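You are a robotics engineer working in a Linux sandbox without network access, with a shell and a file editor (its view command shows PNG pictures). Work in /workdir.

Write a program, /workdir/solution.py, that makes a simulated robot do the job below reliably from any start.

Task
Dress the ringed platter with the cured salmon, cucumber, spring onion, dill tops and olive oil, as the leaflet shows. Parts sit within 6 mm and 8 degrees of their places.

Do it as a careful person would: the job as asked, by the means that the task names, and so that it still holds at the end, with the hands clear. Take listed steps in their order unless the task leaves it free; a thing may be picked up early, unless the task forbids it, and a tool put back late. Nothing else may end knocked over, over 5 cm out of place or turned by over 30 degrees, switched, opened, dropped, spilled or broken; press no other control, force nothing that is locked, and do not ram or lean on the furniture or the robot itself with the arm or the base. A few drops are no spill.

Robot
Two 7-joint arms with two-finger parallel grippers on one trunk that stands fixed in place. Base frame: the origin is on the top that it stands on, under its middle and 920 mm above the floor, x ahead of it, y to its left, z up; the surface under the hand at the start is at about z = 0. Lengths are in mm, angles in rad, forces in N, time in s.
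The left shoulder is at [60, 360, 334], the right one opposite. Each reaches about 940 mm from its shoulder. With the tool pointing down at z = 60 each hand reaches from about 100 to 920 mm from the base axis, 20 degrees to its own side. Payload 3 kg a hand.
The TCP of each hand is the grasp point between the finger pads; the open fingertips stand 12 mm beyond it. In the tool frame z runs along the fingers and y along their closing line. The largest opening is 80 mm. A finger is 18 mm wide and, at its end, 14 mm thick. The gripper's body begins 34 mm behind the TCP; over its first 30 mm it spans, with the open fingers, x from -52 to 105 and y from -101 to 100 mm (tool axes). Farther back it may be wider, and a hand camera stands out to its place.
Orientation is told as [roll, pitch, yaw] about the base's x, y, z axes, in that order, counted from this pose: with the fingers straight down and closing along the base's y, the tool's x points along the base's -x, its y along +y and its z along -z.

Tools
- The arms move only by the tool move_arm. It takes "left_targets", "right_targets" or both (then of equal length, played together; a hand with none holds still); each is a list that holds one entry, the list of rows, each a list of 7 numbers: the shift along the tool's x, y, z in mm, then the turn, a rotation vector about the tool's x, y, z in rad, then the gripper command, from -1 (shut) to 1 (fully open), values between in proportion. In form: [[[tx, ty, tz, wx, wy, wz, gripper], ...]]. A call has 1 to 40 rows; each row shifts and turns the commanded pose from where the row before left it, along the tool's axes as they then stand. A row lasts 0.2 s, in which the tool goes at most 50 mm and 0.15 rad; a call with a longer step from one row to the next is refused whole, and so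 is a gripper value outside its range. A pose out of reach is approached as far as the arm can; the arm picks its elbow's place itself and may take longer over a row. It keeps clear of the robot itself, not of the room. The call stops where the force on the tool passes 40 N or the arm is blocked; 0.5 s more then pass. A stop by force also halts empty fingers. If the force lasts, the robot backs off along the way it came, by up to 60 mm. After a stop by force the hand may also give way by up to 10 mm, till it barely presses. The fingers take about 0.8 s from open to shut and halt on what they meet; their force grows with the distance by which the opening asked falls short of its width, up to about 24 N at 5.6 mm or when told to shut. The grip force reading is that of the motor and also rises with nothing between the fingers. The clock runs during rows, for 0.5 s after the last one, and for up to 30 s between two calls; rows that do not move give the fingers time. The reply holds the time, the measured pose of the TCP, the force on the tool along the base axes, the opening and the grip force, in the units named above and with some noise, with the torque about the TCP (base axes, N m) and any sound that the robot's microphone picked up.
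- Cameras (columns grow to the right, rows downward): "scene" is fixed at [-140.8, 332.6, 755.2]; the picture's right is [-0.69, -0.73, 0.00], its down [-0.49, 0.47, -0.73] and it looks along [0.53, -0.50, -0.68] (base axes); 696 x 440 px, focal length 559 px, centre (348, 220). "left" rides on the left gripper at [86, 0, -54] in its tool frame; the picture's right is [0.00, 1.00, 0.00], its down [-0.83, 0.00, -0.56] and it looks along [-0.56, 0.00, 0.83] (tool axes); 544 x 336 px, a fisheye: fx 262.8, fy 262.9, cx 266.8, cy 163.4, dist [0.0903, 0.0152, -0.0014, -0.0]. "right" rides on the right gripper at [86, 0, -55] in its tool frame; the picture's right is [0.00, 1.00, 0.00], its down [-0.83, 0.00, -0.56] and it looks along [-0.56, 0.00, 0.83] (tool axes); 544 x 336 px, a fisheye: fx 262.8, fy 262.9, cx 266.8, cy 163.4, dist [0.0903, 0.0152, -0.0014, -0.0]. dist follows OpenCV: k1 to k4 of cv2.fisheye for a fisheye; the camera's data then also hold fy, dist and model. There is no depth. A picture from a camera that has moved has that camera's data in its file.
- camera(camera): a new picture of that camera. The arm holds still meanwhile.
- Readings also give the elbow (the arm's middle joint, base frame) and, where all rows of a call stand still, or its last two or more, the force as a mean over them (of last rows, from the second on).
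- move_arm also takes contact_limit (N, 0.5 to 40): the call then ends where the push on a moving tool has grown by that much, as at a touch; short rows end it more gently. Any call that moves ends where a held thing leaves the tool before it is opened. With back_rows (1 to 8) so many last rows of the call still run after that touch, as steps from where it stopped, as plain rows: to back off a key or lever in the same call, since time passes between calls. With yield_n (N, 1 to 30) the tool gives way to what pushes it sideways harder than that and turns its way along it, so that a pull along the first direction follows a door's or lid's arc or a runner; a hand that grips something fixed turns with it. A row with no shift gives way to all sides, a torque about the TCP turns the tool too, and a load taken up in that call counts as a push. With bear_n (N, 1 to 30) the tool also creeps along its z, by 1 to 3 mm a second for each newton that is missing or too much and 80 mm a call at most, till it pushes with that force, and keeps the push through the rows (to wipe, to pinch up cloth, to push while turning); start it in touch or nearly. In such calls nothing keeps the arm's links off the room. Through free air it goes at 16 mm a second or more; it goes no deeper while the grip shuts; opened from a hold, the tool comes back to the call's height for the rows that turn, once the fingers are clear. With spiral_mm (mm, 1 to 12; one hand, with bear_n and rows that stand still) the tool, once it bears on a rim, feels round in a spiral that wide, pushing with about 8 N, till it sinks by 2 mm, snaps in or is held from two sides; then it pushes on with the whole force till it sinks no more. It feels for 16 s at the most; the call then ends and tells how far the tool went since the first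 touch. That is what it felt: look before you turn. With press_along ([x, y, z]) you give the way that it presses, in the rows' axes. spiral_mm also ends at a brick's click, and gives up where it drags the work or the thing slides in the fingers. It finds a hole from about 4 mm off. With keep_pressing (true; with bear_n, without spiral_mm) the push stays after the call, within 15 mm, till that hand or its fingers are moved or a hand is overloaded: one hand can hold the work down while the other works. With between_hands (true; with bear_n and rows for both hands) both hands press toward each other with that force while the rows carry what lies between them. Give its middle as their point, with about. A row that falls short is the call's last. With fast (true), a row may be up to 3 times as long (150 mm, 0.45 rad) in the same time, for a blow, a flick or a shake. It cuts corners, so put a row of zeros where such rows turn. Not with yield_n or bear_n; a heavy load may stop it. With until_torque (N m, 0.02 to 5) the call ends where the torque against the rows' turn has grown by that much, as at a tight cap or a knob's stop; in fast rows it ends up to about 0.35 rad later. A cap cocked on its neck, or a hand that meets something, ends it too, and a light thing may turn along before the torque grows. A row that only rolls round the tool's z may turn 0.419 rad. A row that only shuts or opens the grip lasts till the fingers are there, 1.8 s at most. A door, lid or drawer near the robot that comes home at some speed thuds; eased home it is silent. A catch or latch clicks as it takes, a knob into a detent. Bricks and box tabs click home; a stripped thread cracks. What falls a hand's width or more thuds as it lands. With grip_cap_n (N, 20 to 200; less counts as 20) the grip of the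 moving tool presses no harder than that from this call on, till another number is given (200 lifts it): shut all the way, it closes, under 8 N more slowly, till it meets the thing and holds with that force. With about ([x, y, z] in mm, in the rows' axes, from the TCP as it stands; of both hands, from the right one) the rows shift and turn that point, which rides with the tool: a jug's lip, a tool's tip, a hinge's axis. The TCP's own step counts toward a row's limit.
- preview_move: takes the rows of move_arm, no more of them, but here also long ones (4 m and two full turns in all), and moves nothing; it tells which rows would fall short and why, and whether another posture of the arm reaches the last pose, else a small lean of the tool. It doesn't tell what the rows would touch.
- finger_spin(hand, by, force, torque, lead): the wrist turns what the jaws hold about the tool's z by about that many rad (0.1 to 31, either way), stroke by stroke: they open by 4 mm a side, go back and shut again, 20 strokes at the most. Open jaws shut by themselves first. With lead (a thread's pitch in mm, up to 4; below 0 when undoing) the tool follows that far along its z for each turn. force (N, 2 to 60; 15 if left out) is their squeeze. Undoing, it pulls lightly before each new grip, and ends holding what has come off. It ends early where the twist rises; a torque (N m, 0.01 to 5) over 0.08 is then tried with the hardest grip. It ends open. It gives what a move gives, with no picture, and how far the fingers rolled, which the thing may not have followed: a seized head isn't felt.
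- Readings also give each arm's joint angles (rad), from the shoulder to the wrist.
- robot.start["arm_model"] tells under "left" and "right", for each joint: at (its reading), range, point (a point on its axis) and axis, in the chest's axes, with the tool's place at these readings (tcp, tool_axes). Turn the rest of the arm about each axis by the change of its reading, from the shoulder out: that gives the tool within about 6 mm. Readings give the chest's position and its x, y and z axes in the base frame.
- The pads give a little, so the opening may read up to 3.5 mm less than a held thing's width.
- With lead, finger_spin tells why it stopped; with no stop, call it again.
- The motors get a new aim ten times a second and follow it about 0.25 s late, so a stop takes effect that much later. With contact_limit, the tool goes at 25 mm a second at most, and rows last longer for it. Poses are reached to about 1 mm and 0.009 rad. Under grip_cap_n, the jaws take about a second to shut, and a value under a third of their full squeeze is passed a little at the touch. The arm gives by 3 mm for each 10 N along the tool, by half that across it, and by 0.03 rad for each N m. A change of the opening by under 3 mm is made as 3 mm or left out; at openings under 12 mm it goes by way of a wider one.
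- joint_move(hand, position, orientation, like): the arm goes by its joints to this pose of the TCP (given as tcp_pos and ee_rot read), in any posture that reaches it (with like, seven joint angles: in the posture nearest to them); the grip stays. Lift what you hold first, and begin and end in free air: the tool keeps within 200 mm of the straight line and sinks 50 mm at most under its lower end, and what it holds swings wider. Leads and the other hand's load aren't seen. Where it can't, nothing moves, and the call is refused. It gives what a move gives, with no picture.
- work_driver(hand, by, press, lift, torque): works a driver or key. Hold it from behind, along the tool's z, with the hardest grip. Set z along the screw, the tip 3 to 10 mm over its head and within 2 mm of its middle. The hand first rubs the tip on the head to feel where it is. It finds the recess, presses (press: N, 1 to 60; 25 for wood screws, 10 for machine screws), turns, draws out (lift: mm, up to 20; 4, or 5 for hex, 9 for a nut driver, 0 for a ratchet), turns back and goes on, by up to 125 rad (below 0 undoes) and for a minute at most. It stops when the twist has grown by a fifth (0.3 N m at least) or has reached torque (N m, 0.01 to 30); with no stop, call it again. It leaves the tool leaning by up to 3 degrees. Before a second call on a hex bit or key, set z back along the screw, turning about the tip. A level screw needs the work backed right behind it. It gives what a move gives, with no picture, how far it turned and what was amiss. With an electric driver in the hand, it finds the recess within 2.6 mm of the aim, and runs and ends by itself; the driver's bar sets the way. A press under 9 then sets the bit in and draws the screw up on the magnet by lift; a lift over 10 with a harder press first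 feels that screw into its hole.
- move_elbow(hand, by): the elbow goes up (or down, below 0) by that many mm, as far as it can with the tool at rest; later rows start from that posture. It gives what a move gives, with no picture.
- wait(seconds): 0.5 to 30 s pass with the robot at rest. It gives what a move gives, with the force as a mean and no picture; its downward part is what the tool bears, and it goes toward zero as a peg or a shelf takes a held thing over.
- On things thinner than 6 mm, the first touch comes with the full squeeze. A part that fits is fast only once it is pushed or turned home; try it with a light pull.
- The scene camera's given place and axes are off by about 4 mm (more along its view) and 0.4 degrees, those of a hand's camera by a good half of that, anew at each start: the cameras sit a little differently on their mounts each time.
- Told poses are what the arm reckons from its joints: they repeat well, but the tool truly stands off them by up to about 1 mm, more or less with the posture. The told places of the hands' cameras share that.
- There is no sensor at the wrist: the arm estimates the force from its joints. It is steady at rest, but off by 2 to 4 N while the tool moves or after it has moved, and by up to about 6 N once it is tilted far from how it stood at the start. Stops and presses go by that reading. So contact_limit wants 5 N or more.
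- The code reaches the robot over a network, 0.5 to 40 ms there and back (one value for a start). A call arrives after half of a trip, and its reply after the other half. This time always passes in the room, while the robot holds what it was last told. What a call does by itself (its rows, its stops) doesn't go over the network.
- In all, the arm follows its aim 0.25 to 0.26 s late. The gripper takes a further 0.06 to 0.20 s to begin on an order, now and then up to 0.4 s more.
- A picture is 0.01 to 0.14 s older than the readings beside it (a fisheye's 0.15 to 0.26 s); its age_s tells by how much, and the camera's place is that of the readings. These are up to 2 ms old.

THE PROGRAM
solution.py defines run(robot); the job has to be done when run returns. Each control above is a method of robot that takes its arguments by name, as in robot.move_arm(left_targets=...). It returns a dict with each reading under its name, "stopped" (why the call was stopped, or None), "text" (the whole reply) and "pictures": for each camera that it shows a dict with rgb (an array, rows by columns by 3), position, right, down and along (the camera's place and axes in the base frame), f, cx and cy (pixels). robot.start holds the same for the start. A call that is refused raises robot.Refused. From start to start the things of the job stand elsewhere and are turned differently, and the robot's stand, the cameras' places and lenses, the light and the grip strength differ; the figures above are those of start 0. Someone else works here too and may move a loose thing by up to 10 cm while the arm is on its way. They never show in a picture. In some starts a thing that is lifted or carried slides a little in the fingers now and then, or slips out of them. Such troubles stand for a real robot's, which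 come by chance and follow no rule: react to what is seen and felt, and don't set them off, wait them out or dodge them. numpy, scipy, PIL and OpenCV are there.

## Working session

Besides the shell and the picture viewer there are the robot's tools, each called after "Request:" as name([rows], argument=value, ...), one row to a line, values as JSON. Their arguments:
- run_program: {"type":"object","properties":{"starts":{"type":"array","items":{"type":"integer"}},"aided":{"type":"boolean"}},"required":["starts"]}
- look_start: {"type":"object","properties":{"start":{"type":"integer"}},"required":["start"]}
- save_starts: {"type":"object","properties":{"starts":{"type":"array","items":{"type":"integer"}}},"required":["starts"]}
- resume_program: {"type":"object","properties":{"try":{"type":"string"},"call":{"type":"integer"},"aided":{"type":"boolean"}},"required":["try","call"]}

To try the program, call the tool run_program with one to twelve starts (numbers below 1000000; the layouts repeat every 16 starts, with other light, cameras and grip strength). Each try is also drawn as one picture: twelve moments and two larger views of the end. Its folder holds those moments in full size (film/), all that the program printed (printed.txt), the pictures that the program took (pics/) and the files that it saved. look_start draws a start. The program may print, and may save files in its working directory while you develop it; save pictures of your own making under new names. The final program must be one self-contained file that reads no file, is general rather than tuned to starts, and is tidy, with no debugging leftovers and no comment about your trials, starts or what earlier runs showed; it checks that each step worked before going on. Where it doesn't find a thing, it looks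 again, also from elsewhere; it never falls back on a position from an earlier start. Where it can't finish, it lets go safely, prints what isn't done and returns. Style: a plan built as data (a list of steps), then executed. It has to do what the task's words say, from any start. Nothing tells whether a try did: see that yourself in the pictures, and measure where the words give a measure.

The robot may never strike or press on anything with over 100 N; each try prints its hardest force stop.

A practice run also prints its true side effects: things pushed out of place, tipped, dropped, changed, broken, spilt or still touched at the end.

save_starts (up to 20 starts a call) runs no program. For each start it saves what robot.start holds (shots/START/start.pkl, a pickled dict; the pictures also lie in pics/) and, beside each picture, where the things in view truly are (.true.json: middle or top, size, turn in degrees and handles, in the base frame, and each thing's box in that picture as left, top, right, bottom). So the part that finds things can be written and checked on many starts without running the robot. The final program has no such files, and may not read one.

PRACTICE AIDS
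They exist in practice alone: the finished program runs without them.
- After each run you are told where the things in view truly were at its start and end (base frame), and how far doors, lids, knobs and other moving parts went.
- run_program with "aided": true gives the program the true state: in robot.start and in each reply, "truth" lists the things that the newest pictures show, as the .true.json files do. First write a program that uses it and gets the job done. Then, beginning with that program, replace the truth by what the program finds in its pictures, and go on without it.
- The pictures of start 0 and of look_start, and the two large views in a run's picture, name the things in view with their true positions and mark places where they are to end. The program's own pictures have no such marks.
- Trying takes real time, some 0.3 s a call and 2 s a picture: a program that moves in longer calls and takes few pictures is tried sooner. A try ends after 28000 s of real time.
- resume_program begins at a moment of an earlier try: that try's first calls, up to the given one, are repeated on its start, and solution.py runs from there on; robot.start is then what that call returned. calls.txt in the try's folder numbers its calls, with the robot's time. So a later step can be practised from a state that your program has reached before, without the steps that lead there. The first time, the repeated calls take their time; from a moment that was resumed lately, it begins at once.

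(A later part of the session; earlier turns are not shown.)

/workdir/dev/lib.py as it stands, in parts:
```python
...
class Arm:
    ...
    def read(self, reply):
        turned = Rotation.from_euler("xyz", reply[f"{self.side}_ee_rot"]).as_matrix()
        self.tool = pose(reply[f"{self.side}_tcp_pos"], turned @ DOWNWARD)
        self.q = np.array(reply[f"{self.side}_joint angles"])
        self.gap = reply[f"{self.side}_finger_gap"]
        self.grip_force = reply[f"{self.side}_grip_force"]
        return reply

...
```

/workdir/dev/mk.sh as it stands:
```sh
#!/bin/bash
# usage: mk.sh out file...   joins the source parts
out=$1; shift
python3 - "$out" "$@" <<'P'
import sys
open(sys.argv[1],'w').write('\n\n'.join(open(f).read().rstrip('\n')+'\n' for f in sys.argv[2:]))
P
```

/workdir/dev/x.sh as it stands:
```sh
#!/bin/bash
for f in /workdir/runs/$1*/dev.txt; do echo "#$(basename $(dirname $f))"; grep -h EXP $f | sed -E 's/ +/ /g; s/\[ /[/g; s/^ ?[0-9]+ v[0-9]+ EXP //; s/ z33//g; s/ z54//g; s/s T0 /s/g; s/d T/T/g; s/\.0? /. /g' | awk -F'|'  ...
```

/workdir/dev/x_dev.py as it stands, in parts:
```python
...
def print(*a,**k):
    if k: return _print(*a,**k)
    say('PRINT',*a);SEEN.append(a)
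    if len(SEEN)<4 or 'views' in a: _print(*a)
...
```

Request:
run_program(starts=[268,269,270,271,272,273,274,275,276,277,278,279], aided=true)

```text
start 268: the program ran to its end; ended at 1814 s after 1377 calls; force stops 0; side effects: none; picture: runs/072_start268/film.png
truly, at the start (base frame, mm): ringed platter middle [350.0, -120.0, 7.0], turned -90.0 degrees; cucumber cup middle [200.0, 109.0, 21.0], turned -49.0 degrees; salmon roll middle [507.0, -298.0, 15.0], turned 121.0 degrees; dill top middle [516.0, 168.0, 6.0], turned 99.0 degrees; cucumber ribbon curl middle [380.0, 63.0, 14.0], turned -10.0 degrees; spring onion brush middle [462.0, 175.0, 37.0], turned -93.0 degrees; cucumber cup middle [173.0, -143.0, 13.0], turned -145.0 degrees; salmon roll middle [171.0, -268.0, 15.0], turned -4.0 degrees; dill top middle [516.0, -126.0, 6.0], turned 144.0 degrees; cucumber ribbon curl middle [299.0, 79.0, 22.0], turned 3.0 degrees; spring onion brush middle [458.0, 111.0, 37.0], turned -93.0 degrees; cucumber cup middle [287.0, 150.0, 21.0], turned 56.0 degrees; salmon roll middle [412.0, -271.0, 23.0], turned 45.0 degrees; dill top middle [384.0, 148.0, 6.0], turned -38.0 degrees; cucumber ribbon curl middle [189.0, -61.0, 14.0], turned 24.0 degrees; spring onion brush middle [455.0, 47.0, 37.0], turned -93.0 degrees
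truly, at the end (base frame, mm): ringed platter middle [350.0, -120.0, 7.0], turned -90.0 degrees; cucumber cup middle [313.0, -61.0, 22.0], turned -44.0 degrees; salmon roll middle [315.0, -62.0, 33.0], turned 153.0 degrees; dill top middle [317.0, -179.0, 54.0], turned -170.0 degrees; cucumber ribbon curl middle [384.0, -60.0, 23.0], turned 25.0 degrees; spring onion brush middle [384.0, -180.0, 41.0], turned -128.0 degrees; cucumber cup middle [318.0, -180.0, 22.0], turned -127.0 degrees; salmon roll middle [317.0, -179.0, 33.0], turned -99.0 degrees; dill top middle [415.0, -121.0, 54.0], turned -140.0 degrees; cucumber ribbon curl middle [384.0, -179.0, 23.0], turned -48.0 degrees; spring onion brush middle [282.0, -119.0, 41.0], turned -123.0 degrees; cucumber cup middle [420.0, -119.0, 22.0], turned 23.0 degrees; salmon roll middle [419.0, -119.0, 33.0], turned 56.0 degrees; dill top middle [318.0, -62.0, 54.0], turned 3.0 degrees; cucumber ribbon curl middle [282.0, -120.0, 23.0], turned -6.0 degrees; spring onion brush middle [384.0, -61.0, 41.0], turned -100.0 degrees
the salmon roll on ring 3: the right arm refused a move: it found no way there; nothing moved
the dill top on ring 3: it has slipped out of the fingers
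the dill top on ring 3: it has slipped out of the fingers
267 views 1998 s

start 269: the program ran to its end; ended at 1543 s after 1184 calls; force stops 0; side effects: none; picture: runs/072_start269/film.png
truly, at the start (base frame, mm): ringed platter middle [350.0, -120.0, 7.0], turned -90.0 degrees; cucumber cup middle [212.0, 159.0, 21.0], turned -90.0 degrees; salmon roll middle [183.0, -313.0, 23.0], turned -119.0 degrees; dill top middle [596.0, 86.0, 6.0], turned 79.0 degrees; cucumber ribbon curl middle [420.0, 134.0, 14.0], turned 51.0 degrees; spring onion brush middle [495.0, 138.0, 37.0], turned -90.0 degrees; cucumber cup middle [212.0, 95.0, 21.0], turned -65.0 degrees; salmon roll middle [426.0, -305.0, 15.0], turned 102.0 degrees; dill top middle [339.0, 148.0, 6.0], turned 43.0 degrees; cucumber ribbon curl middle [394.0, 53.0, 14.0], turned -173.0 degrees; spring onion brush middle [495.0, 74.0, 37.0], turned -90.0 degrees; cucumber cup middle [189.0, -72.0, 13.0], turned -80.0 degrees; salmon roll middle [512.0, -102.0, 15.0], turned 33.0 degrees; dill top middle [612.0, 193.0, 6.0], turned 138.0 degrees; cucumber ribbon curl middle [320.0, 43.0, 18.0], turned -99.0 degrees; spring onion brush middle [495.0, 10.0, 37.0], turned -90.0 degrees
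truly, at the end (base frame, mm): ringed platter middle [350.0, -120.0, 7.0], turned -90.0 degrees; cucumber cup middle [319.0, -179.0, 22.0], turned -138.0 degrees; salmon roll middle [318.0, -179.0, 33.0], turned 177.0 degrees; dill top middle [413.0, -118.0, 54.0], turned 180.0 degrees; cucumber ribbon curl middle [386.0, -179.0, 23.0], turned 36.0 degrees; spring onion brush middle [387.0, -180.0, 41.0], turned -125.0 degrees; cucumber cup middle [319.0, -61.0, 22.0], turned -42.0 degrees; salmon roll middle [318.0, -61.0, 33.0], turned 148.0 degrees; dill top middle [315.0, -65.0, 54.0], turned -90.0 degrees; cucumber ribbon curl middle [385.0, -61.0, 23.0], turned -126.0 degrees; spring onion brush middle [282.0, -121.0, 41.0], turned -98.0 degrees; cucumber cup middle [419.0, -120.0, 22.0], turned -132.0 degrees; salmon roll middle [417.0, -121.0, 33.0], turned 57.0 degrees; dill top middle [315.0, -174.0, 54.0], turned 150.0 degrees; cucumber ribbon curl middle [283.0, -120.0, 23.0], turned -92.0 degrees; spring onion brush middle [385.0, -61.0, 41.0], turned -93.0 degrees
231 views 1743 s

start 270: the program ran to its end; ended at 1639 s after 1243 calls; force stops 0; side effects: none; picture: runs/072_start270/film.png
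truly, at the start (base frame, mm): ringed platter middle [350.0, -170.0, 7.0], turned -90.0 degrees; cucumber cup middle [212.0, 109.0, 21.0], turned -90.0 degrees; salmon roll middle [171.0, -335.0, 15.0], turned 32.0 degrees; dill top middle [537.0, 42.0, 6.0], turned -31.0 degrees; cucumber ribbon curl middle [273.0, 109.0, 22.0], turned -90.0 degrees; spring onion brush middle [495.0, 88.0, 37.0], turned -90.0 degrees; cucumber cup middle [176.0, -6.0, 21.0], turned 72.0 degrees; salmon roll middle [180.0, -445.0, 15.0], turned 158.0 degrees; dill top middle [680.0, 84.0, 6.0], turned -67.0 degrees; cucumber ribbon curl middle [321.0, 10.0, 18.0], turned -15.0 degrees; spring onion brush middle [495.0, 24.0, 37.0], turned -90.0 degrees; cucumber cup middle [411.0, 39.0, 13.0], turned -31.0 degrees; salmon roll middle [360.0, -433.0, 23.0], turned -172.0 degrees; dill top middle [454.0, 135.0, 6.0], turned 173.0 degrees; cucumber ribbon curl middle [178.0, -157.0, 14.0], turned -107.0 degrees; spring onion brush middle [495.0, -40.0, 37.0], turned -90.0 degrees
truly, at the end (base frame, mm): ringed platter middle [350.0, -170.0, 7.0], turned -90.0 degrees; cucumber cup middle [319.0, -227.0, 22.0], turned 69.0 degrees; salmon roll middle [316.0, -111.0, 33.0], turned 83.0 degrees; dill top middle [414.0, -170.0, 54.0], turned -140.0 degrees; cucumber ribbon curl middle [384.0, -229.0, 23.0], turned -146.0 degrees; spring onion brush middle [384.0, -229.0, 41.0], turned -125.0 degrees; cucumber cup middle [318.0, -111.0, 22.0], turned -40.0 degrees; salmon roll middle [317.0, -228.0, 33.0], turned 170.0 degrees; dill top middle [312.0, -229.0, 54.0], turned -150.0 degrees; cucumber ribbon curl middle [384.0, -111.0, 23.0], turned 49.0 degrees; spring onion brush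 middle [281.0, -171.0, 41.0], turned 70.0 degrees; cucumber cup middle [421.0, -169.0, 22.0], turned -22.0 degrees; salmon roll middle [419.0, -169.0, 33.0], turned -150.0 degrees; dill top middle [313.0, -114.0, 54.0], turned -121.0 degrees; cucumber ribbon curl middle [281.0, -170.0, 23.0], turned -94.0 degrees; spring onion brush middle [384.0, -110.0, 41.0], turned -80.0 degrees
the salmon roll on ring 3: it has slipped out of the fingers
243 views 1814 s

start 271: the program ran to its end; ended at 1591 s after 1227 calls; force stops 0; side effects: none; picture: runs/072_start271/film.png
truly, at the start (base frame, mm): ringed platter middle [350.0, -120.0, 7.0], turned -90.0 degrees; cucumber cup middle [212.0, 159.0, 21.0], turned -90.0 degrees; salmon roll middle [489.0, -283.0, 15.0], turned -1.0 degrees; dill top middle [593.0, 116.0, 6.0], turned 75.0 degrees; cucumber ribbon curl middle [280.0, 130.0, 22.0], turned -177.0 degrees; spring onion brush middle [498.0, 138.0, 37.0], turned -89.0 degrees; cucumber cup middle [386.0, 153.0, 13.0], turned 90.0 degrees; salmon roll middle [260.0, -343.0, 23.0], turned -169.0 degrees; dill top middle [397.0, 70.0, 6.0], turned 69.0 degrees; cucumber ribbon curl middle [180.0, -173.0, 14.0], turned 61.0 degrees; spring onion brush middle [499.0, 74.0, 37.0], turned -89.0 degrees; cucumber cup middle [187.0, 45.0, 21.0], turned 44.0 degrees; salmon roll middle [444.0, -300.0, 15.0], turned 175.0 degrees; dill top middle [525.0, -221.0, 6.0], turned -118.0 degrees; cucumber ribbon curl middle [312.0, 47.0, 20.0], turned -11.0 degrees; spring onion brush middle [501.0, 10.0, 37.0], turned -89.0 degrees
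truly, at the end (base frame, mm): ringed platter middle [350.0, -120.0, 7.0], turned -90.0 degrees; cucumber cup middle [319.0, -179.0, 22.0], turned -151.0 degrees; salmon roll middle [419.0, -120.0, 33.0], turned 32.0 degrees; dill top middle [314.0, -175.0, 54.0], turned 160.0 degrees; cucumber ribbon curl middle [384.0, -179.0, 23.0], turned 165.0 degrees; spring onion brush middle [384.0, -179.0, 41.0], turned -121.0 degrees; cucumber cup middle [421.0, -119.0, 22.0], turned 77.0 degrees; salmon roll middle [318.0, -179.0, 33.0], turned 86.0 degrees; dill top middle [318.0, -61.0, 54.0], turned 53.0 degrees; cucumber ribbon curl middle [283.0, -120.0, 23.0], turned -110.0 degrees; spring onion brush middle [282.0, -120.0, 41.0], turned -93.0 degrees; cucumber cup middle [315.0, -64.0, 22.0], turned -43.0 degrees; salmon roll middle [317.0, -63.0, 33.0], turned -165.0 degrees; dill top middle [415.0, -117.0, 54.0], turned 179.0 degrees; cucumber ribbon curl middle [385.0, -61.0, 23.0], turned 54.0 degrees; spring onion brush middle [385.0, -61.0, 41.0], turned -87.0 degrees
228 views 1764 s

start 272: the program ran to its end; ended at 1838 s after 1431 calls; force stops 0; side effects: none; picture: runs/072_start272/film.png
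truly, at the start (base frame, mm): ringed platter middle [350.0, -220.0, 7.0], turned -90.0 degrees; cucumber cup middle [212.0, 59.0, 21.0], turned -90.0 degrees; salmon roll middle [254.0, -463.0, 23.0], turned -114.0 degrees; dill top middle [574.0, 72.0, 6.0], turned 127.0 degrees; cucumber ribbon curl middle [411.0, 10.0, 14.0], turned 14.0 degrees; spring onion brush middle [495.0, 38.0, 37.0], turned -90.0 degrees; cucumber cup middle [322.0, -66.0, 17.0], turned -176.0 degrees; salmon roll middle [186.0, -335.0, 14.0], turned 8.0 degrees; dill top middle [501.0, -139.0, 6.0], turned 79.0 degrees; cucumber ribbon curl middle [193.0, -112.0, 19.0], turned 158.0 degrees; spring onion brush middle [495.0, -26.0, 37.0], turned -90.0 degrees; cucumber cup middle [181.0, -247.0, 13.0], turned 95.0 degrees; salmon roll middle [469.0, -391.0, 15.0], turned 18.0 degrees; dill top middle [493.0, -328.0, 6.0], turned 35.0 degrees; cucumber ribbon curl middle [345.0, -1.0, 14.0], turned 5.0 degrees; spring onion brush middle [495.0, -90.0, 37.0], turned -90.0 degrees
truly, at the end (base frame, mm): ringed platter middle [350.0, -220.0, 7.0], turned -90.0 degrees; cucumber cup middle [318.0, -277.0, 22.0], turned 3.0 degrees; salmon roll middle [317.0, -277.0, 33.0], turned -89.0 degrees; dill top middle [313.0, -278.0, 54.0], turned -160.0 degrees; cucumber ribbon curl middle [384.0, -278.0, 23.0], turned -10.0 degrees; spring onion brush middle [385.0, -278.0, 41.0], turned -119.0 degrees; cucumber cup middle [421.0, -220.0, 22.0], turned 176.0 degrees; salmon roll middle [317.0, -161.0, 33.0], turned -165.0 degrees; dill top middle [416.0, -220.0, 54.0], turned -151.0 degrees; cucumber ribbon curl middle [283.0, -221.0, 23.0], turned -108.0 degrees; spring onion brush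 middle [284.0, -221.0, 41.0], turned 37.0 degrees; cucumber cup middle [318.0, -160.0, 22.0], turned -164.0 degrees; salmon roll middle [421.0, -220.0, 33.0], turned 35.0 degrees; dill top middle [314.0, -164.0, 54.0], turned -110.0 degrees; cucumber ribbon curl middle [385.0, -161.0, 23.0], turned -24.0 degrees; spring onion brush middle [385.0, -160.0, 41.0], turned -84.0 degrees
269 views 2039 s

start 273: the program ran to its end; ended at 1495 s after 1137 calls; force stops 0; side effects: none; picture: runs/072_start273/film.png
truly, at the start (base frame, mm): ringed platter middle [350.0, -120.0, 7.0], turned -90.0 degrees; cucumber cup middle [175.0, -95.0, 13.0], turned -100.0 degrees; salmon roll middle [248.0, -438.0, 15.0], turned 76.0 degrees; dill top middle [548.0, 189.0, 6.0], turned 168.0 degrees; cucumber ribbon curl middle [273.0, 159.0, 22.0], turned -90.0 degrees; spring onion brush middle [495.0, 138.0, 37.0], turned -90.0 degrees; cucumber cup middle [190.0, 149.0, 21.0], turned -101.0 degrees; salmon roll middle [203.0, -200.0, 15.0], turned -179.0 degrees; dill top middle [393.0, 139.0, 6.0], turned 6.0 degrees; cucumber ribbon curl middle [337.0, 94.0, 14.0], turned -174.0 degrees; spring onion brush middle [495.0, 74.0, 37.0], turned -90.0 degrees; cucumber cup middle [420.0, 41.0, 13.0], turned -56.0 degrees; salmon roll middle [242.0, -323.0, 23.0], turned -83.0 degrees; dill top middle [512.0, -203.0, 6.0], turned -102.0 degrees; cucumber ribbon curl middle [378.0, -281.0, 22.0], turned 80.0 degrees; spring onion brush middle [495.0, 10.0, 37.0], turned -90.0 degrees
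truly, at the end (base frame, mm): ringed platter middle [350.0, -120.0, 7.0], turned -90.0 degrees; cucumber cup middle [316.0, -63.0, 22.0], turned -168.0 degrees; salmon roll middle [319.0, -179.0, 33.0], turned -120.0 degrees; dill top middle [316.0, -174.0, 54.0], turned 160.0 degrees; cucumber ribbon curl middle [383.0, -179.0, 23.0], turned -155.0 degrees; spring onion brush middle [383.0, -178.0, 41.0], turned -87.0 degrees; cucumber cup middle [319.0, -178.0, 22.0], turned -163.0 degrees; salmon roll middle [420.0, -121.0, 33.0], turned -147.0 degrees; dill top middle [319.0, -59.0, 54.0], turned 62.0 degrees; cucumber ribbon curl middle [384.0, -60.0, 23.0], turned -120.0 degrees; spring onion brush middle [282.0, -120.0, 41.0], turned -109.0 degrees; cucumber cup middle [421.0, -119.0, 22.0], turned -68.0 degrees; salmon roll middle [317.0, -62.0, 33.0], turned -20.0 degrees; dill top middle [415.0, -118.0, 54.0], turned -180.0 degrees; cucumber ribbon curl middle [281.0, -121.0, 23.0], turned 59.0 degrees; spring onion brush middle [383.0, -60.0, 41.0], turned -99.0 degrees
224 views 1674 s

start 274: the program ran to its end; ended at 1827 s after 1389 calls; force stops 0; side effects: none; picture: runs/072_start274/film.png
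truly, at the start (base frame, mm): ringed platter middle [350.0, -70.0, 7.0], turned -90.0 degrees; cucumber cup middle [212.0, 209.0, 21.0], turned -90.0 degrees; salmon roll middle [175.0, -121.0, 15.0], turned 57.0 degrees; dill top middle [621.0, 189.0, 6.0], turned -107.0 degrees; cucumber ribbon curl middle [189.0, -43.0, 14.0], turned 118.0 degrees; spring onion brush middle [477.0, 207.0, 37.0], turned -88.0 degrees; cucumber cup middle [380.0, 193.0, 13.0], turned -138.0 degrees; salmon roll middle [413.0, -228.0, 14.0], turned -81.0 degrees; dill top middle [504.0, -18.0, 6.0], turned 155.0 degrees; cucumber ribbon curl middle [273.0, 145.0, 22.0], turned -20.0 degrees; spring onion brush middle [479.0, 143.0, 37.0], turned -88.0 degrees; cucumber cup middle [212.0, 81.0, 21.0], turned -40.0 degrees; salmon roll middle [495.0, -94.0, 15.0], turned 44.0 degrees; dill top middle [504.0, -151.0, 6.0], turned -12.0 degrees; cucumber ribbon curl middle [273.0, 81.0, 22.0], turned 50.0 degrees; spring onion brush middle [481.0, 79.0, 37.0], turned -88.0 degrees
truly, at the end (base frame, mm): ringed platter middle [350.0, -70.0, 7.0], turned -90.0 degrees; cucumber cup middle [318.0, -128.0, 22.0], turned 20.0 degrees; salmon roll middle [316.0, -9.0, 33.0], turned 99.0 degrees; dill top middle [312.0, -129.0, 54.0], turned -150.0 degrees; cucumber ribbon curl middle [281.0, -71.0, 23.0], turned 151.0 degrees; spring onion brush middle [385.0, -130.0, 41.0], turned -108.0 degrees; cucumber cup middle [315.0, -8.0, 22.0], turned -177.0 degrees; salmon roll middle [317.0, -129.0, 33.0], turned 166.0 degrees; dill top middle [413.0, -70.0, 54.0], turned -141.0 degrees; cucumber ribbon curl middle [384.0, -129.0, 23.0], turned -16.0 degrees; spring onion brush middle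 [281.0, -71.0, 41.0], turned -135.0 degrees; cucumber cup middle [421.0, -70.0, 22.0], turned -120.0 degrees; salmon roll middle [419.0, -70.0, 33.0], turned 49.0 degrees; dill top middle [311.0, -8.0, 54.0], turned -150.0 degrees; cucumber ribbon curl middle [383.0, -12.0, 23.0], turned 64.0 degrees; spring onion brush middle [384.0, -13.0, 41.0], turned -90.0 degrees
the dill top on ring 5: it did not sit well in the fingers
257 views 1964 s

start 275: the program ran to its end; ended at 1505 s after 1136 calls; force stops 0; side effects: none; picture: runs/072_start275/film.png
truly, at the start (base frame, mm): ringed platter middle [346.0, -125.0, 7.0], turned -90.0 degrees; cucumber cup middle [424.0, 61.0, 13.0], turned 153.0 degrees; salmon roll middle [481.0, -317.0, 15.0], turned -171.0 degrees; dill top middle [588.0, 167.0, 6.0], turned -166.0 degrees; cucumber ribbon curl middle [432.0, 153.0, 14.0], turned -95.0 degrees; spring onion brush middle [495.0, 138.0, 37.0], turned -90.0 degrees; cucumber cup middle [212.0, 95.0, 21.0], turned -65.0 degrees; salmon roll middle [235.0, -407.0, 23.0], turned 20.0 degrees; dill top middle [359.0, 98.0, 6.0], turned -152.0 degrees; cucumber ribbon curl middle [313.0, 158.0, 19.0], turned -178.0 degrees; spring onion brush middle [495.0, 74.0, 37.0], turned -90.0 degrees; cucumber cup middle [212.0, 31.0, 21.0], turned -40.0 degrees; salmon roll middle [316.0, -367.0, 23.0], turned -130.0 degrees; dill top middle [356.0, 30.0, 6.0], turned -147.0 degrees; cucumber ribbon curl middle [175.0, -90.0, 14.0], turned -85.0 degrees; spring onion brush middle [495.0, 10.0, 37.0], turned -90.0 degrees
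truly, at the end (base frame, mm): ringed platter middle [346.0, -125.0, 7.0], turned -90.0 degrees; cucumber cup middle [416.0, -123.0, 22.0], turned 175.0 degrees; salmon roll middle [415.0, -123.0, 33.0], turned -130.0 degrees; dill top middle [309.0, -182.0, 54.0], turned -161.0 degrees; cucumber ribbon curl middle [381.0, -184.0, 23.0], turned -103.0 degrees; spring onion brush middle [380.0, -185.0, 41.0], turned -92.0 degrees; cucumber cup middle [315.0, -182.0, 22.0], turned 65.0 degrees; salmon roll middle [313.0, -183.0, 33.0], turned -102.0 degrees; dill top middle [308.0, -70.0, 54.0], turned -99.0 degrees; cucumber ribbon curl middle [278.0, -125.0, 23.0], turned -63.0 degrees; spring onion brush middle [278.0, -125.0, 41.0], turned -84.0 degrees; cucumber cup middle [313.0, -66.0, 22.0], turned -36.0 degrees; salmon roll middle [313.0, -67.0, 33.0], turned -82.0 degrees; dill top middle [410.0, -125.0, 54.0], turned -121.0 degrees; cucumber ribbon curl middle [379.0, -67.0, 23.0], turned 153.0 degrees; spring onion brush middle [380.0, -66.0, 41.0], turned -70.0 degrees
the cucumber cup on ring 5: the cucumber cup is not where it was
233 views 1737 s

start 276: the program ran to its end; ended at 1892 s after 1450 calls; force stops 0; side effects: none; picture: runs/072_start276/film.png
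truly, at the start (base frame, mm): ringed platter middle [350.0, -120.0, 7.0], turned -90.0 degrees; cucumber cup middle [212.0, 159.0, 21.0], turned -90.0 degrees; salmon roll middle [172.0, -257.0, 15.0], turned -176.0 degrees; dill top middle [630.0, 136.0, 6.0], turned -85.0 degrees; cucumber ribbon curl middle [379.0, 66.0, 14.0], turned -179.0 degrees; spring onion brush middle [495.0, 138.0, 37.0], turned -90.0 degrees; cucumber cup middle [212.0, 95.0, 21.0], turned -65.0 degrees; salmon roll middle [184.0, -403.0, 15.0], turned 93.0 degrees; dill top middle [518.0, -60.0, 6.0], turned 107.0 degrees; cucumber ribbon curl middle [189.0, -140.0, 14.0], turned -68.0 degrees; spring onion brush middle [495.0, 74.0, 37.0], turned -90.0 degrees; cucumber cup middle [183.0, 3.0, 21.0], turned -160.0 degrees; salmon roll middle [271.0, -439.0, 15.0], turned 116.0 degrees; dill top middle [442.0, 192.0, 6.0], turned -34.0 degrees; cucumber ribbon curl middle [311.0, 50.0, 20.0], turned -58.0 degrees; spring onion brush middle [495.0, 10.0, 37.0], turned -90.0 degrees
truly, at the end (base frame, mm): ringed platter middle [350.0, -120.0, 7.0], turned -90.0 degrees; cucumber cup middle [316.0, -59.0, 22.0], turned -106.0 degrees; salmon roll middle [419.0, -121.0, 33.0], turned -20.0 degrees; dill top middle [312.0, -180.0, 54.0], turned -160.0 degrees; cucumber ribbon curl middle [384.0, -62.0, 23.0], turned -156.0 degrees; spring onion brush middle [384.0, -178.0, 41.0], turned -108.0 degrees; cucumber cup middle [421.0, -120.0, 22.0], turned -98.0 degrees; salmon roll middle [316.0, -61.0, 33.0], turned -176.0 degrees; dill top middle [415.0, -122.0, 54.0], turned -139.0 degrees; cucumber ribbon curl middle [282.0, -119.0, 23.0], turned 145.0 degrees; spring onion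 brush middle [283.0, -118.0, 41.0], turned -115.0 degrees; cucumber cup middle [317.0, -178.0, 22.0], turned -135.0 degrees; salmon roll middle [317.0, -179.0, 33.0], turned 152.0 degrees; dill top middle [310.0, -62.0, 54.0], turned -139.0 degrees; cucumber ribbon curl middle [383.0, -178.0, 23.0], turned 125.0 degrees; spring onion brush middle [383.0, -61.0, 41.0], turned -78.0 degrees
the cucumber cup on ring 5: no cucumber cup is to be seen
289 views 2042 s

start 277: the program ran to its end; ended at 1370 s after 1065 calls; force stops 0; side effects: none; picture: runs/072_start277/film.png
truly, at the start (base frame, mm): ringed platter middle [350.0, -120.0, 7.0], turned -90.0 degrees; cucumber cup middle [363.0, 144.0, 13.0], turned 175.0 degrees; salmon roll middle [179.0, -99.0, 15.0], turned 8.0 degrees; dill top middle [428.0, 150.0, 6.0], turned -105.0 degrees; cucumber ribbon curl middle [409.0, 71.0, 14.0], turned 41.0 degrees; spring onion brush middle [495.0, 138.0, 37.0], turned -90.0 degrees; cucumber cup middle [191.0, 129.0, 21.0], turned 127.0 degrees; salmon roll middle [176.0, -186.0, 15.0], turned -40.0 degrees; dill top middle [591.0, 118.0, 6.0], turned 120.0 degrees; cucumber ribbon curl middle [273.0, 95.0, 22.0], turned -20.0 degrees; spring onion brush middle [495.0, 74.0, 37.0], turned -90.0 degrees; cucumber cup middle [212.0, 31.0, 21.0], turned -40.0 degrees; salmon roll middle [514.0, -208.0, 15.0], turned 169.0 degrees; dill top middle [443.0, -309.0, 6.0], turned -94.0 degrees; cucumber ribbon curl middle [273.0, 31.0, 22.0], turned 50.0 degrees; spring onion brush middle [495.0, 10.0, 37.0], turned -90.0 degrees
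truly, at the end (base frame, mm): ringed platter middle [350.0, -120.0, 7.0], turned -90.0 degrees; cucumber cup middle [317.0, -62.0, 22.0], turned -171.0 degrees; salmon roll middle [315.0, -61.0, 33.0], turned 30.0 degrees; dill top middle [320.0, -56.0, 53.0], turned 91.0 degrees; cucumber ribbon curl middle [384.0, -62.0, 23.0], turned 30.0 degrees; spring onion brush middle [384.0, -180.0, 41.0], turned -98.0 degrees; cucumber cup middle [318.0, -180.0, 22.0], turned 91.0 degrees; salmon roll middle [317.0, -179.0, 33.0], turned -20.0 degrees; dill top middle [315.0, -173.0, 54.0], turned 150.0 degrees; cucumber ribbon curl middle [384.0, -180.0, 23.0], turned -71.0 degrees; spring onion brush middle [282.0, -121.0, 41.0], turned -103.0 degrees; cucumber cup middle [421.0, -120.0, 22.0], turned -16.0 degrees; salmon roll middle [419.0, -120.0, 33.0], turned -172.0 degrees; dill top middle [415.0, -117.0, 54.0], turned -180.0 degrees; cucumber ribbon curl middle [282.0, -120.0, 23.0], turned -5.0 degrees; spring onion brush middle [385.0, -62.0, 41.0], turned -99.0 degrees
218 views 1552 s

start 278: the program ran to its end; ended at 1598 s after 1256 calls; force stops 0; side effects: none; picture: runs/072_start278/film.png
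truly, at the start (base frame, mm): ringed platter middle [350.0, -320.0, 7.0], turned -90.0 degrees; cucumber cup middle [193.0, -296.0, 13.0], turned -80.0 degrees; salmon roll middle [304.0, -565.0, 23.0], turned 128.0 degrees; dill top middle [425.0, -144.0, 6.0], turned -48.0 degrees; cucumber ribbon curl middle [357.0, -138.0, 14.0], turned -79.0 degrees; spring onion brush middle [509.0, -48.0, 37.0], turned -89.0 degrees; cucumber cup middle [173.0, -83.0, 19.0], turned 103.0 degrees; salmon roll middle [186.0, -406.0, 15.0], turned -117.0 degrees; dill top middle [433.0, -51.0, 6.0], turned 95.0 degrees; cucumber ribbon curl middle [342.0, -58.0, 14.0], turned 106.0 degrees; spring onion brush middle [510.0, -112.0, 37.0], turned -89.0 degrees; cucumber cup middle [174.0, -162.0, 20.0], turned -74.0 degrees; salmon roll middle [495.0, -596.0, 15.0], turned -75.0 degrees; dill top middle [527.0, -269.0, 6.0], turned 154.0 degrees; cucumber ribbon curl middle [273.0, -169.0, 22.0], turned 50.0 degrees; spring onion brush middle [511.0, -176.0, 37.0], turned -89.0 degrees
truly, at the end (base frame, mm): ringed platter middle [350.0, -320.0, 7.0], turned -90.0 degrees; cucumber cup middle [420.0, -320.0, 22.0], turned -64.0 degrees; salmon roll middle [316.0, -259.0, 33.0], turned -176.0 degrees; dill top middle [313.0, -261.0, 54.0], turned -147.0 degrees; cucumber ribbon curl middle [384.0, -262.0, 23.0], turned -116.0 degrees; spring onion brush middle [384.0, -379.0, 41.0], turned -92.0 degrees; cucumber cup middle [319.0, -378.0, 22.0], turned 105.0 degrees; salmon roll middle [421.0, -321.0, 33.0], turned -31.0 degrees; dill top middle [312.0, -377.0, 54.0], turned -160.0 degrees; cucumber ribbon curl middle [384.0, -379.0, 23.0], turned 66.0 degrees; spring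 onion brush middle [280.0, -319.0, 41.0], turned -130.0 degrees; cucumber cup middle [317.0, -258.0, 22.0], turned -82.0 degrees; salmon roll middle [317.0, -379.0, 33.0], turned 154.0 degrees; dill top middle [417.0, -323.0, 54.0], turned -121.0 degrees; cucumber ribbon curl middle [280.0, -320.0, 23.0], turned -176.0 degrees; spring onion brush middle [385.0, -262.0, 41.0], turned -92.0 degrees
236 views 1810 s

start 279: the program ran to its end; ended at 1718 s after 1324 calls; force stops 0; side effects: none; picture: runs/072_start279/film.png
truly, at the start (base frame, mm): ringed platter middle [350.0, -120.0, 7.0], turned -90.0 degrees; cucumber cup middle [212.0, 159.0, 21.0], turned -90.0 degrees; salmon roll middle [425.0, -298.0, 14.0], turned 92.0 degrees; dill top middle [506.0, 168.0, 41.0], turned -94.0 degrees; cucumber ribbon curl middle [341.0, 154.0, 14.0], turned -17.0 degrees; spring onion brush middle [506.0, 139.0, 37.0], turned -93.0 degrees; cucumber cup middle [212.0, 95.0, 21.0], turned -65.0 degrees; salmon roll middle [498.0, -376.0, 15.0], turned 55.0 degrees; dill top middle [434.0, 158.0, 6.0], turned 5.0 degrees; cucumber ribbon curl middle [418.0, 63.0, 14.0], turned -52.0 degrees; spring onion brush middle [503.0, 76.0, 37.0], turned -93.0 degrees; cucumber cup middle [187.0, -82.0, 13.0], turned -96.0 degrees; salmon roll middle [502.0, -220.0, 15.0], turned -72.0 degrees; dill top middle [598.0, 103.0, 6.0], turned -131.0 degrees; cucumber ribbon curl middle [175.0, -183.0, 14.0], turned 128.0 degrees; spring onion brush middle [499.0, 12.0, 37.0], turned -93.0 degrees
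truly, at the end (base frame, mm): ringed platter middle [350.0, -120.0, 7.0], turned -90.0 degrees; cucumber cup middle [315.0, -61.0, 22.0], turned -94.0 degrees; salmon roll middle [317.0, -61.0, 33.0], turned -140.0 degrees; dill top middle [319.0, -61.0, 54.0], turned 14.0 degrees; cucumber ribbon curl middle [383.0, -178.0, 23.0], turned -55.0 degrees; spring onion brush middle [384.0, -178.0, 41.0], turned 27.0 degrees; cucumber cup middle [420.0, -120.0, 22.0], turned -104.0 degrees; salmon roll middle [317.0, -178.0, 33.0], turned 85.0 degrees; dill top middle [414.0, -117.0, 54.0], turned 179.0 degrees; cucumber ribbon curl middle [383.0, -61.0, 23.0], turned -12.0 degrees; spring onion brush middle [282.0, -120.0, 41.0], turned -96.0 degrees; cucumber cup middle [319.0, -179.0, 22.0], turned -75.0 degrees; salmon roll middle [419.0, -120.0, 33.0], turned -65.0 degrees; dill top middle [314.0, -174.0, 54.0], turned 160.0 degrees; cucumber ribbon curl middle [282.0, -120.0, 23.0], turned -44.0 degrees; spring onion brush middle [384.0, -62.0, 41.0], turned -104.0 degrees
the cucumber cup on ring 5: the cucumber cup is not where it was
the dill top on ring 5: it has shifted in the fingers
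266 views 1894 s
```

```bash
cd /workdir/dev; for f in ../runs/072_*/dev.txt; do echo "== $(basename $(dirname $f))"; grep -E "FORCED|after |plan .*NoneType|May not|Not done" $f | sed -E 's/ +/ /g; s/^ ?[0-9]+ v[0-9]+ //; s/\[ /[/g; s/ \]/]/g; s/after d (T[0-9]+) \[[^]]*\] z[0-9]+ (m[-0-9.]+).* ring \[([0-9]*)\] off \[([^ ]*) ([^ ]*) [^]]*\] roll (\[[^]]*\]) yaw ([-0-9]*).*/r\3:\1,\2(\4,\5)y\7/; s/plan (.).*lean ([-0-9]*).*/RAISE-\1/; s/FORCED /F/' | tr '\n' ' '; echo; done
```

```text
== 072_start268
r0:T1,m1.6(-0.2,-0.5)y-141 after s T0 [-2.4 -3.7] z33 ring [2] off [3.9 1.3 36.] roll [4.9 1.2] yaw 170 dir -170 spin [] F-120 r2:T8,m9.0(2.8,4.4)y2 r4:T6,m6.4(2.7,-2.2)y-169 r4:T6,m6.1(2.7,-2.6)y-171 r2:T9,m9.3(3.,4.)y4 RAISE-l r2:T3,m3.8(0.4,1.9)y4 r4:T6,m6.0(2.7,-2.5)y-171 r0:T3,m3.3(0.7,-1.6)y-140 
== 072_start269
r0:T6,m6.7(0.9,-3.2)y-179 F-120 r2:T6,m5.9(1.4,-1.9)y-92 r4:T3,m2.9(-0.3,1.1)y152 r4:T3,m2.8(-0.5,1.4)y149 r2:T6,m5.9(1.5,-1.7)y-91 r0:T6,m7.1(1.1,-3.5)y180 RAISE-l r0:T1,m1.4(-2.5,-0.7)y-180 r4:T3,m2.5(-0.3,1.2)y151 r2:T6,m5.9(1.5,-1.8)y-90 
== 072_start270
r0:T2,m1.5(-0.3,-0.5)y-140 F-75 r2:T7,m6.9(0.5,-2.5)y-121 r4:T4,m3.7(-1.1,-0.6)y-148 r4:T4,m3.5(-1.,-0.8)y-150 r2:T7,m6.6(0.5,-2.5)y-122 r0:T2,m1.5(-0.3,-0.5)y-141 
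== 072_start271
r0:T2,m1.6(-1.,0.5)y178 F120 r2:T8,m8.3(3.7,5.6)y49 r4:T5,m4.3(-1.1,0.9)y159 r4:T5,m4.7(-1.1,1.)y160 r2:T8,m7.1(4.4,3.7)y53 RAISE-l r2:T6,m5.6(-1.2,0.8)y53 r4:T5,m4.7(-1.1,0.9)y160 r0:T2,m2.0(-0.9,0.4)y178 
== 072_start272
r0:T4,m3.7(0.7,-2.)y-149 F-75 r2:T7,m7.7(1.1,-0.5)y-112 r4:T7,m7.5(2.3,-3.8)y-157 r4:T7,m7.7(2.5,-3.5)y-158 RAISE-r r4:T4,m3.7(-0.4,-1.)y-157 r2:T7,m7.7(1.1,-0.9)y-111 RAISE-l r2:T1,m1.4(0.6,-2.1)y-111 r4:T4,m4.2(-0.4,-0.7)y-158 r0:T4,m4.3(0.7,-1.9)y-149 
== 072_start273
r0:T3,m2.6(-0.1,-0.7)y179 F180 r2:T8,m8.3(2.3,3.8)y61 r4:T3,m3.6(0.9,1.8)y162 r4:T3,m3.8(0.9,1.5)y160 r2:T8,m7.6(2.1,4.1)y60 RAISE-l r2:T4,m3.9(-0.3,2.)y62 r4:T3,m3.7(0.8,1.7)y161 r0:T3,m2.5(-0.2,-0.7)y178 
== 072_start274
r0:T6,m6.3(2.9,-2.6)y-138 F75 r2:T6,m5.6(-2.6,1.6)y-150 r4:T1,m2.1(-1.,-1.5)y-147 r4:T1,m1.3(-1.3,-1.9)y-149 r2:T6,m4.7(-2.8,1.5)y-150 r0:T7,m7.5(4.,-2.5)y-140 RAISE-r r0:T3,m3.2(-1.4,-1.)y-142 r4:T1,m1.2(-1.1,-2.1)y-147 r2:T6,m5.0(-2.7,1.5)y-149 
== 072_start275
r0:T2,m1.7(-0.4,-0.)y-120 F-120 r2:T9,m8.2(-1.3,-1.6)y-100 r4:T1,m1.1(-0.8,-0.3)y-162 r4:T1,m0.9(-0.8,-0.4)y-163 r2:T9,m8.3(-1.3,-1.6)y-99 RAISE-l r2:T3,m2.6(-0.7,-2.6)y-99 r4:T1,m1.2(-0.9,-0.6)y-162 r0:T2,m2.2(-0.8,0.1)y-120 
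== 072_start276
r0:T2,m3.0(-0.,-2.3)y-139 F75 r2:T8,m7.9(-2.4,0.3)y-140 r4:T5,m5.0(-0.7,-3.)y-158 r4:T5,m5.8(-0.8,-2.8)y-158 r2:T8,m8.0(-2.4,0.3)y-141 RAISE-l r2:T6,m5.0(-3.1,-2.)y-140 r4:T5,m5.7(-0.8,-2.7)y-160 r0:T2,m2.8(0.1,-2.5)y-139 
== 072_start277
r0:T3,m2.4(-1.,1.)y179 F75 r2:T7,m6.6(0.8,3.5)y93 r4:T5,m4.9(-0.4,2.7)y149 r4:T5,m5.1(-0.4,2.5)y150 r2:T7,m6.8(1.,3.4)y91 r0:T3,m1.9(-1.1,0.8)y179 
== 072_start278
r0:T1,m0.8(2.,-2.8)y-122 F75 r2:T8,m7.7(-3.1,0.2)y-147 r4:T5,m5.5(-1.5,-0.1)y-159 r4:T5,m5.6(-1.5,-0.3)y-160 r2:T8,m7.9(-3.1,0.3)y-149 RAISE-r r2:T5,m5.5(-0.2,-0.5)y-146 r4:T6,m5.1(-1.6,-0.1)y-158 r0:T1,m1.2(2.2,-2.7)y-121 
== 072_start279
r0:T1,m0.7(-1.6,0.2)y178 F-120 r2:T8,m7.6(3.2,1.5)y14 r4:T2,m1.9(-1.5,1.7)y160 r4:T2,m2.2(-1.6,1.6)y161 r2:T8,m8.2(3.3,1.5)y11 RAISE-l r2:T5,m5.9(1.,2.6)y16 r4:T2,m2.1(-1.5,1.9)y160 r0:T2,m1.5(-1.6,0.4)y179 
```

```bash
cd /workdir/dev; cat src/00_head.py src/50_counter.py
```

```text
"""Dress the ringed platter as its leaflet shows.

The hand cameras map the counter and measure each part; a model of the arms and of the counter
chooses the hand, the grasp and the way. Lengths are in mm, angles in rad, poses are 4 x 4
matrices in the base frame.
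"""
from collections import namedtuple
from contextlib import suppress
from dataclasses import dataclass, field, replace

import cv2
import numpy as np
from scipy import ndimage
from scipy.optimize import least_squares
from scipy.sparse.csgraph import dijkstra
from scipy.spatial.transform import Rotation

UP = np.array([0.0, 0.0, 1.0])
DOWNWARD = np.diag([-1.0, 1.0, -1.0])
DEG = np.pi / 180


class Setback(Exception):
    """A step did not work out; it may be tried again from a fresh look."""
# ---------------------------------------------------------------- mapping the counter


def brightness(view):
    return view.rgb.min(-1)


def ring_pattern(views, middle):
    """How clearly six rings stand round `middle`, and the bearing of the foremost one."""
    bearings = np.arange(-30, 30, 0.5) * DEG
    centres = middle + RING_CIRCLE * heading(bearings[:, None] + np.arange(6) * np.pi / 3)
    radii = RING_RADIUS + np.array([-3.0, 0.0, 3.0])[:, None, None]
    points = centres[:, :, None, None] + circle(radii, RING_TOP, 24)
    level = np.log(consensus(views, points, brightness) + 10)
    ridge = np.clip(level[:, :, 1] - level[:, :, ::2].mean(2), -0.1, 0.1).mean((1, 2))
    return ridge.max() - np.median(ridge), bearings[np.argmax(ridge)]


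def find_discs(views):
    """Middle and radius of each pale disc that is about as large as the platter."""
    level = consensus(views, map_points(PLATTER_RIM), brightness)
    pale = ramp(level / np.percentile(level, 93), 0.35, 0.6).astype(np.float32)
    radius = norm(np.stack(np.mgrid[-45:46, -45:46], -1)) * MAP_CELL
    inside, around = radius < PLATTER_RADIUS - 2, np.abs(radius - PLATTER_RADIUS - 9) < 7
    score = cv2.filter2D(pale, -1, inside / inside.sum() - around / around.sum())
    peaks = (score == ndimage.maximum_filter(score, 50)) & (score > 0.65)
    for middle in map_points(0)[peaks]:
        with suppress(Setback):
            yield fit_rim(views, middle)


def rim_edges(view, middle, radius, reach):
    """Where a pale disc's rim is seen: directions from its middle, pixels and pixel normals."""
    outward = circle(1.0, 0, 120)
    steps = np.linspace(-reach, reach, 61)
    points = middle + PLATTER_RIM * UP + outward[:, None] * (radius + steps)[:, None]
    spots = view.project(points)
    level = sample(brightness(view), spots)
    fall = -ndimage.gaussian_filter1d(level, 2.0, order=1) / np.percentile(level, 75)
    edge = spots[np.arange(len(spots)), fall.argmax(1)]
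    good = view.shows(points, spots).all(1) & (level[:, -1] < 0.45 * level[:, 0])
    good &= fall.max(1) > 0.5 * np.percentile(fall.max(1), 75)
    along = unit(np.roll(spots[:, 30], 1, 0) - np.roll(spots[:, 30], -1, 0))
    return outward[good], edge[good], (along[:, ::-1] * [1, -1])[good]


def fit_rim(views, middle, lenses=()):
    """Middle and radius of a pale disc. The `lenses` are calibrated on its rim as well."""
    def residuals(values, edges):
        for k, lens in enumerate(lenses):
            offset = values[3 + 6 * k:9 + 6 * k]
            lens.correction = pose(2.0 * offset[:3], rotation_matrix(0.25 * DEG * offset[3:]))
        misses = [((view.project([*values[:2], PLATTER_RIM] + values[2] * outward) - edge)
                   * normals).sum(-1) for view, (outward, edge, normals) in zip(views, edges)]
        known = [0.5 * len(lenses) * (values[2] - PLATTER_RADIUS)] * 40
        return np.concatenate(misses + [known, values[3:]])

    values = np.r_[middle[:2], PLATTER_RADIUS, np.zeros(6 * len(lenses))]
    for reach in (14, 7, 4):
        edges = [rim_edges(view, np.r_[values[:2], 0], values[2], reach) for view in views]
        if sum(len(edge[0]) for edge in edges) < 60:
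            raise Setback("the rim of the platter does not show")
        values = least_squares(residuals, values, args=(edges,), loss="soft_l1").x
    return np.r_[values[:2], 0], values[2]


def register(view, scene):
    """Set a view's place right by the platter's rim; tell whether the rim is where it was."""
    middle, total = scene.platter[:3, 3], np.zeros(3)
    for reach in (5, 3):
        outward, edge, normals = rim_edges(view, middle - total, scene.platter_radius, reach)
        points = middle + PLATTER_RIM * UP + scene.platter_radius * outward
        clear = ~scene.hides(points, view.eye)

        def misses(shift):
            across = ((view.project(points - shift) - edge) * normals).sum(-1)
            return np.r_[across[clear], shift]

        found = least_squares(misses, total, loss="cauchy", f_scale=0.7)
        if (np.abs(found.fun) < 1).sum() < 18:
            return False
        total = found.x
    view.told = shifted(view.told, total)
    return True


def platter_white(views, middle):
    points = middle + circle(np.array([10, 55, 68, 80])[:, None, None], PLATTER_FLOOR, 36)
    colours = [sample(view.rgb, view.project(points))[view.shows(points)] for view in views]
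    return np.median(np.vstack(colours), 0)


def best_rectangle(evidence, middle):
    """Frame and sides of the rectangle round `middle` that takes in the most of a map."""
    step, half = 2.0, 130
    grid = np.moveaxis(step * np.mgrid[-half:half + 1, -half:half + 1, :1], 0, -1)[:, :, 0]
    found = []
    for bearing in np.arange(-45, 45) * DEG:
        frame = pose(middle, turn(UP, bearing))
        image = map_lookup(evidence, carried(frame, grid))
        spans = np.array([(half - 15, half + 15)] * 2)
        for axis in (0, 1, 0, 1):
            total = np.cumsum(np.moveaxis(image, axis, 0)[:, slice(*spans[1 - axis])].sum(1))
            spans[axis] = total[:half].argmin() + 1, half + total[half:].argmax() + 1
        centre = pose([*(step * (spans.mean(1) - half - 0.5)), 0])
        found.append((np.ptp(total[spans[1] - 1]), frame @ centre, step * np.ptp(spans, axis=1)))
    return max(found, key=lambda entry: entry[0])[1:]


def find_leaflet(views, platter):
    """The frame at the middle of the leaflet's lower edge, or None."""
    cells = map_points(3)
    pale = (coloured(views, cells, "pale") > 0.6) & (cells[..., 0] > platter[0] + 110)
    pale &= np.abs(cells[..., 1] - platter[1]) < 330
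    pale = ndimage.binary_opening(pale, np.ones((5, 25)))
    columns = np.flatnonzero(pale.any(0))
    edge = cells[pale.argmax(0)[columns], columns]
    normals = heading(np.arange(-30, 30.1, 0.5) * DEG)
    depths = normals @ edge.T
    if len(edge) < 80:
        return None
    on_line = np.abs(depths - np.median(depths, 1)[:, None]) < 2.5
    best = np.argmax(ndimage.gaussian_filter1d(on_line.mean(1), 1.5))
    if on_line[best].sum() < 70:
        return None
    ends = edge[np.abs(depths[best] - np.median(depths[best])) < 9][[0, -1]]
    return pose(ends.mean(0) * [1, 1, 0], swing(np.eye(3)[0], normals[best] + [0, 1e-5, 0]))


def find_rack(views, scene):
    """The frame of the wooden rack, or None."""
    cells = map_points(RACK_SIZE[2])
    wood = coloured(views, cells, "wood").astype(np.float32)
    window = np.stack(np.mgrid[-42:43, -42:43], -1) * MAP_CELL
    best = (0.42, None)
    for bearing in np.arange(0, 180, 1.5) * DEG:
        off = rectangle_distance(window @ turn(UP, bearing)[:2, :2], RACK_SIZE)
        inside, around = ramp(off, 1.5, -1.5), between(off, 0, 15, 1.5)
        score = cv2.filter2D(wood, -1, inside / inside.sum() - around / around.sum())
        score *= scene.in_work_area(cells)
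        if score.max() > best[0]:
            place = cells[np.unravel_index(score.argmax(), score.shape)] * [1, 1, 0]
            best = (score.max(), pose(place, turn(UP, bearing)))
    return best[1]


def map_surfaces(views, scene):
    """Enter other plates, the cutting boards and the bare counter in the scene."""
    scene.plates = [(middle[:2], radius, PLATE_TOP) for middle, radius in find_discs(views)
                    if norm(middle - scene.platter[:3, 3]) > PLATTER_RADIUS]
    cells = map_points(BOARD_TOP)
    free = (scene.leaflet_distance(cells) > 12) & (scene.column_distance(cells) > 45)
    for middle, radius, _ in scene.discs():
        free &= norm(cells[..., :2] - middle) > radius + 8
    dark = coloured(views, cells, "dark")
    grey = consensus(views, cells, lambda view: np.maximum(view.mask("dark"), view.mask("grey")))
    scene.boards = np.full(MAP_SHAPE, 200.0)
    for colour in ("white", "blue"):
        evidence = np.where(free, coloured(views, cells, colour) - grey - 0.05, -1.0)
        seeds = ndimage.uniform_filter(evidence, 25) * scene.in_work_area(cells)
        while seeds.max() > 0.55:
            seed = np.unravel_index(seeds.argmax(), MAP_SHAPE)
            frame, sides = best_rectangle(evidence, cells[seed])
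            off = rectangle_distance(carried(inverse(frame), cells), sides)
            seeds[off < 40] = 0
            if grey[off < -5].mean() < 0.2 and dark[np.abs(off - 10) < 5].mean() > 0.3:
                scene.boards = np.minimum(scene.boards, off)
    scene.bare = MAP_CELL * ndimage.distance_transform_edt((dark > 0.3) & (scene.boards > 0))
```

```bash
cd /workdir/dev; ./mk.sh /tmp/final.py src/*.py; wc /tmp/final.py; awk 'length>100' /tmp/final.py | head; python3 - <<'E'
import ast,re,collections
s=open('/tmp/final.py').read();t=ast.parse(s)
names=collections.Counter(re.findall(r'[A-Za-z_]\w*',re.sub(r'(?s)""".*?"""|#[^\n]*','',s)))
for n in ast.walk(t):
    if isinstance(n,(ast.FunctionDef,ast.ClassDef)) and names[n.name]<2: print('unused def',n.name)
    if isinstance(n,ast.Name) and isinstance(n.ctx,ast.Store) and names[n.id]<2: print('unused name',n.id,n.lineno)
    if isinstance(n,ast.Attribute) and isinstance(n.ctx,ast.Store) and names[n.attr]<2: print('unused attr',n.attr,n.lineno)
    if isinstance(n,ast.alias) and names[(n.asname or n.name)]<2: print('unused import',n.name)
for f in ast.walk(t):
    if isinstance(f,ast.FunctionDef):
        st={x.id for x in ast.walk(f) if isinstance(x,ast.Name) and isinstance(x.ctx,ast.Store)}|{a.arg for a in f.args.args}
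        ld={x.id for x in ast.walk(f) if isinstance(x,ast.Name) and isinstance(x.ctx,ast.Load)}
        u=st-ld-{'_','self'}
        if u: print(f.name,u)
import builtins
allst={x.id for x in ast.walk(t) if isinstance(x,ast.Name) and isinstance(x.ctx,ast.Store)}|{x.arg for x in ast.walk(t) if isinstance(x,ast.arg)}|{x.name for x in ast.walk(t) if isinstance(x,(ast.FunctionDef,ast.ClassDef,ast.ExceptHandler))}|{(x.asname or x.name) for x in ast.walk(t) if isinstance(x,ast.alias)}|set(dir(builtins))
print({x.id for x in ast.walk(t) if isinstance(x,ast.Name)}-allst)
E
grep -n -i -E "trial|start [0-9]|earlier run|runs? show|debug|TODO|practice|truth|seen in|tuned" /tmp/final.py
```

```text
  2670  15344 127583 /tmp/final.py
unused def run
paleness {'r'}
set()
```

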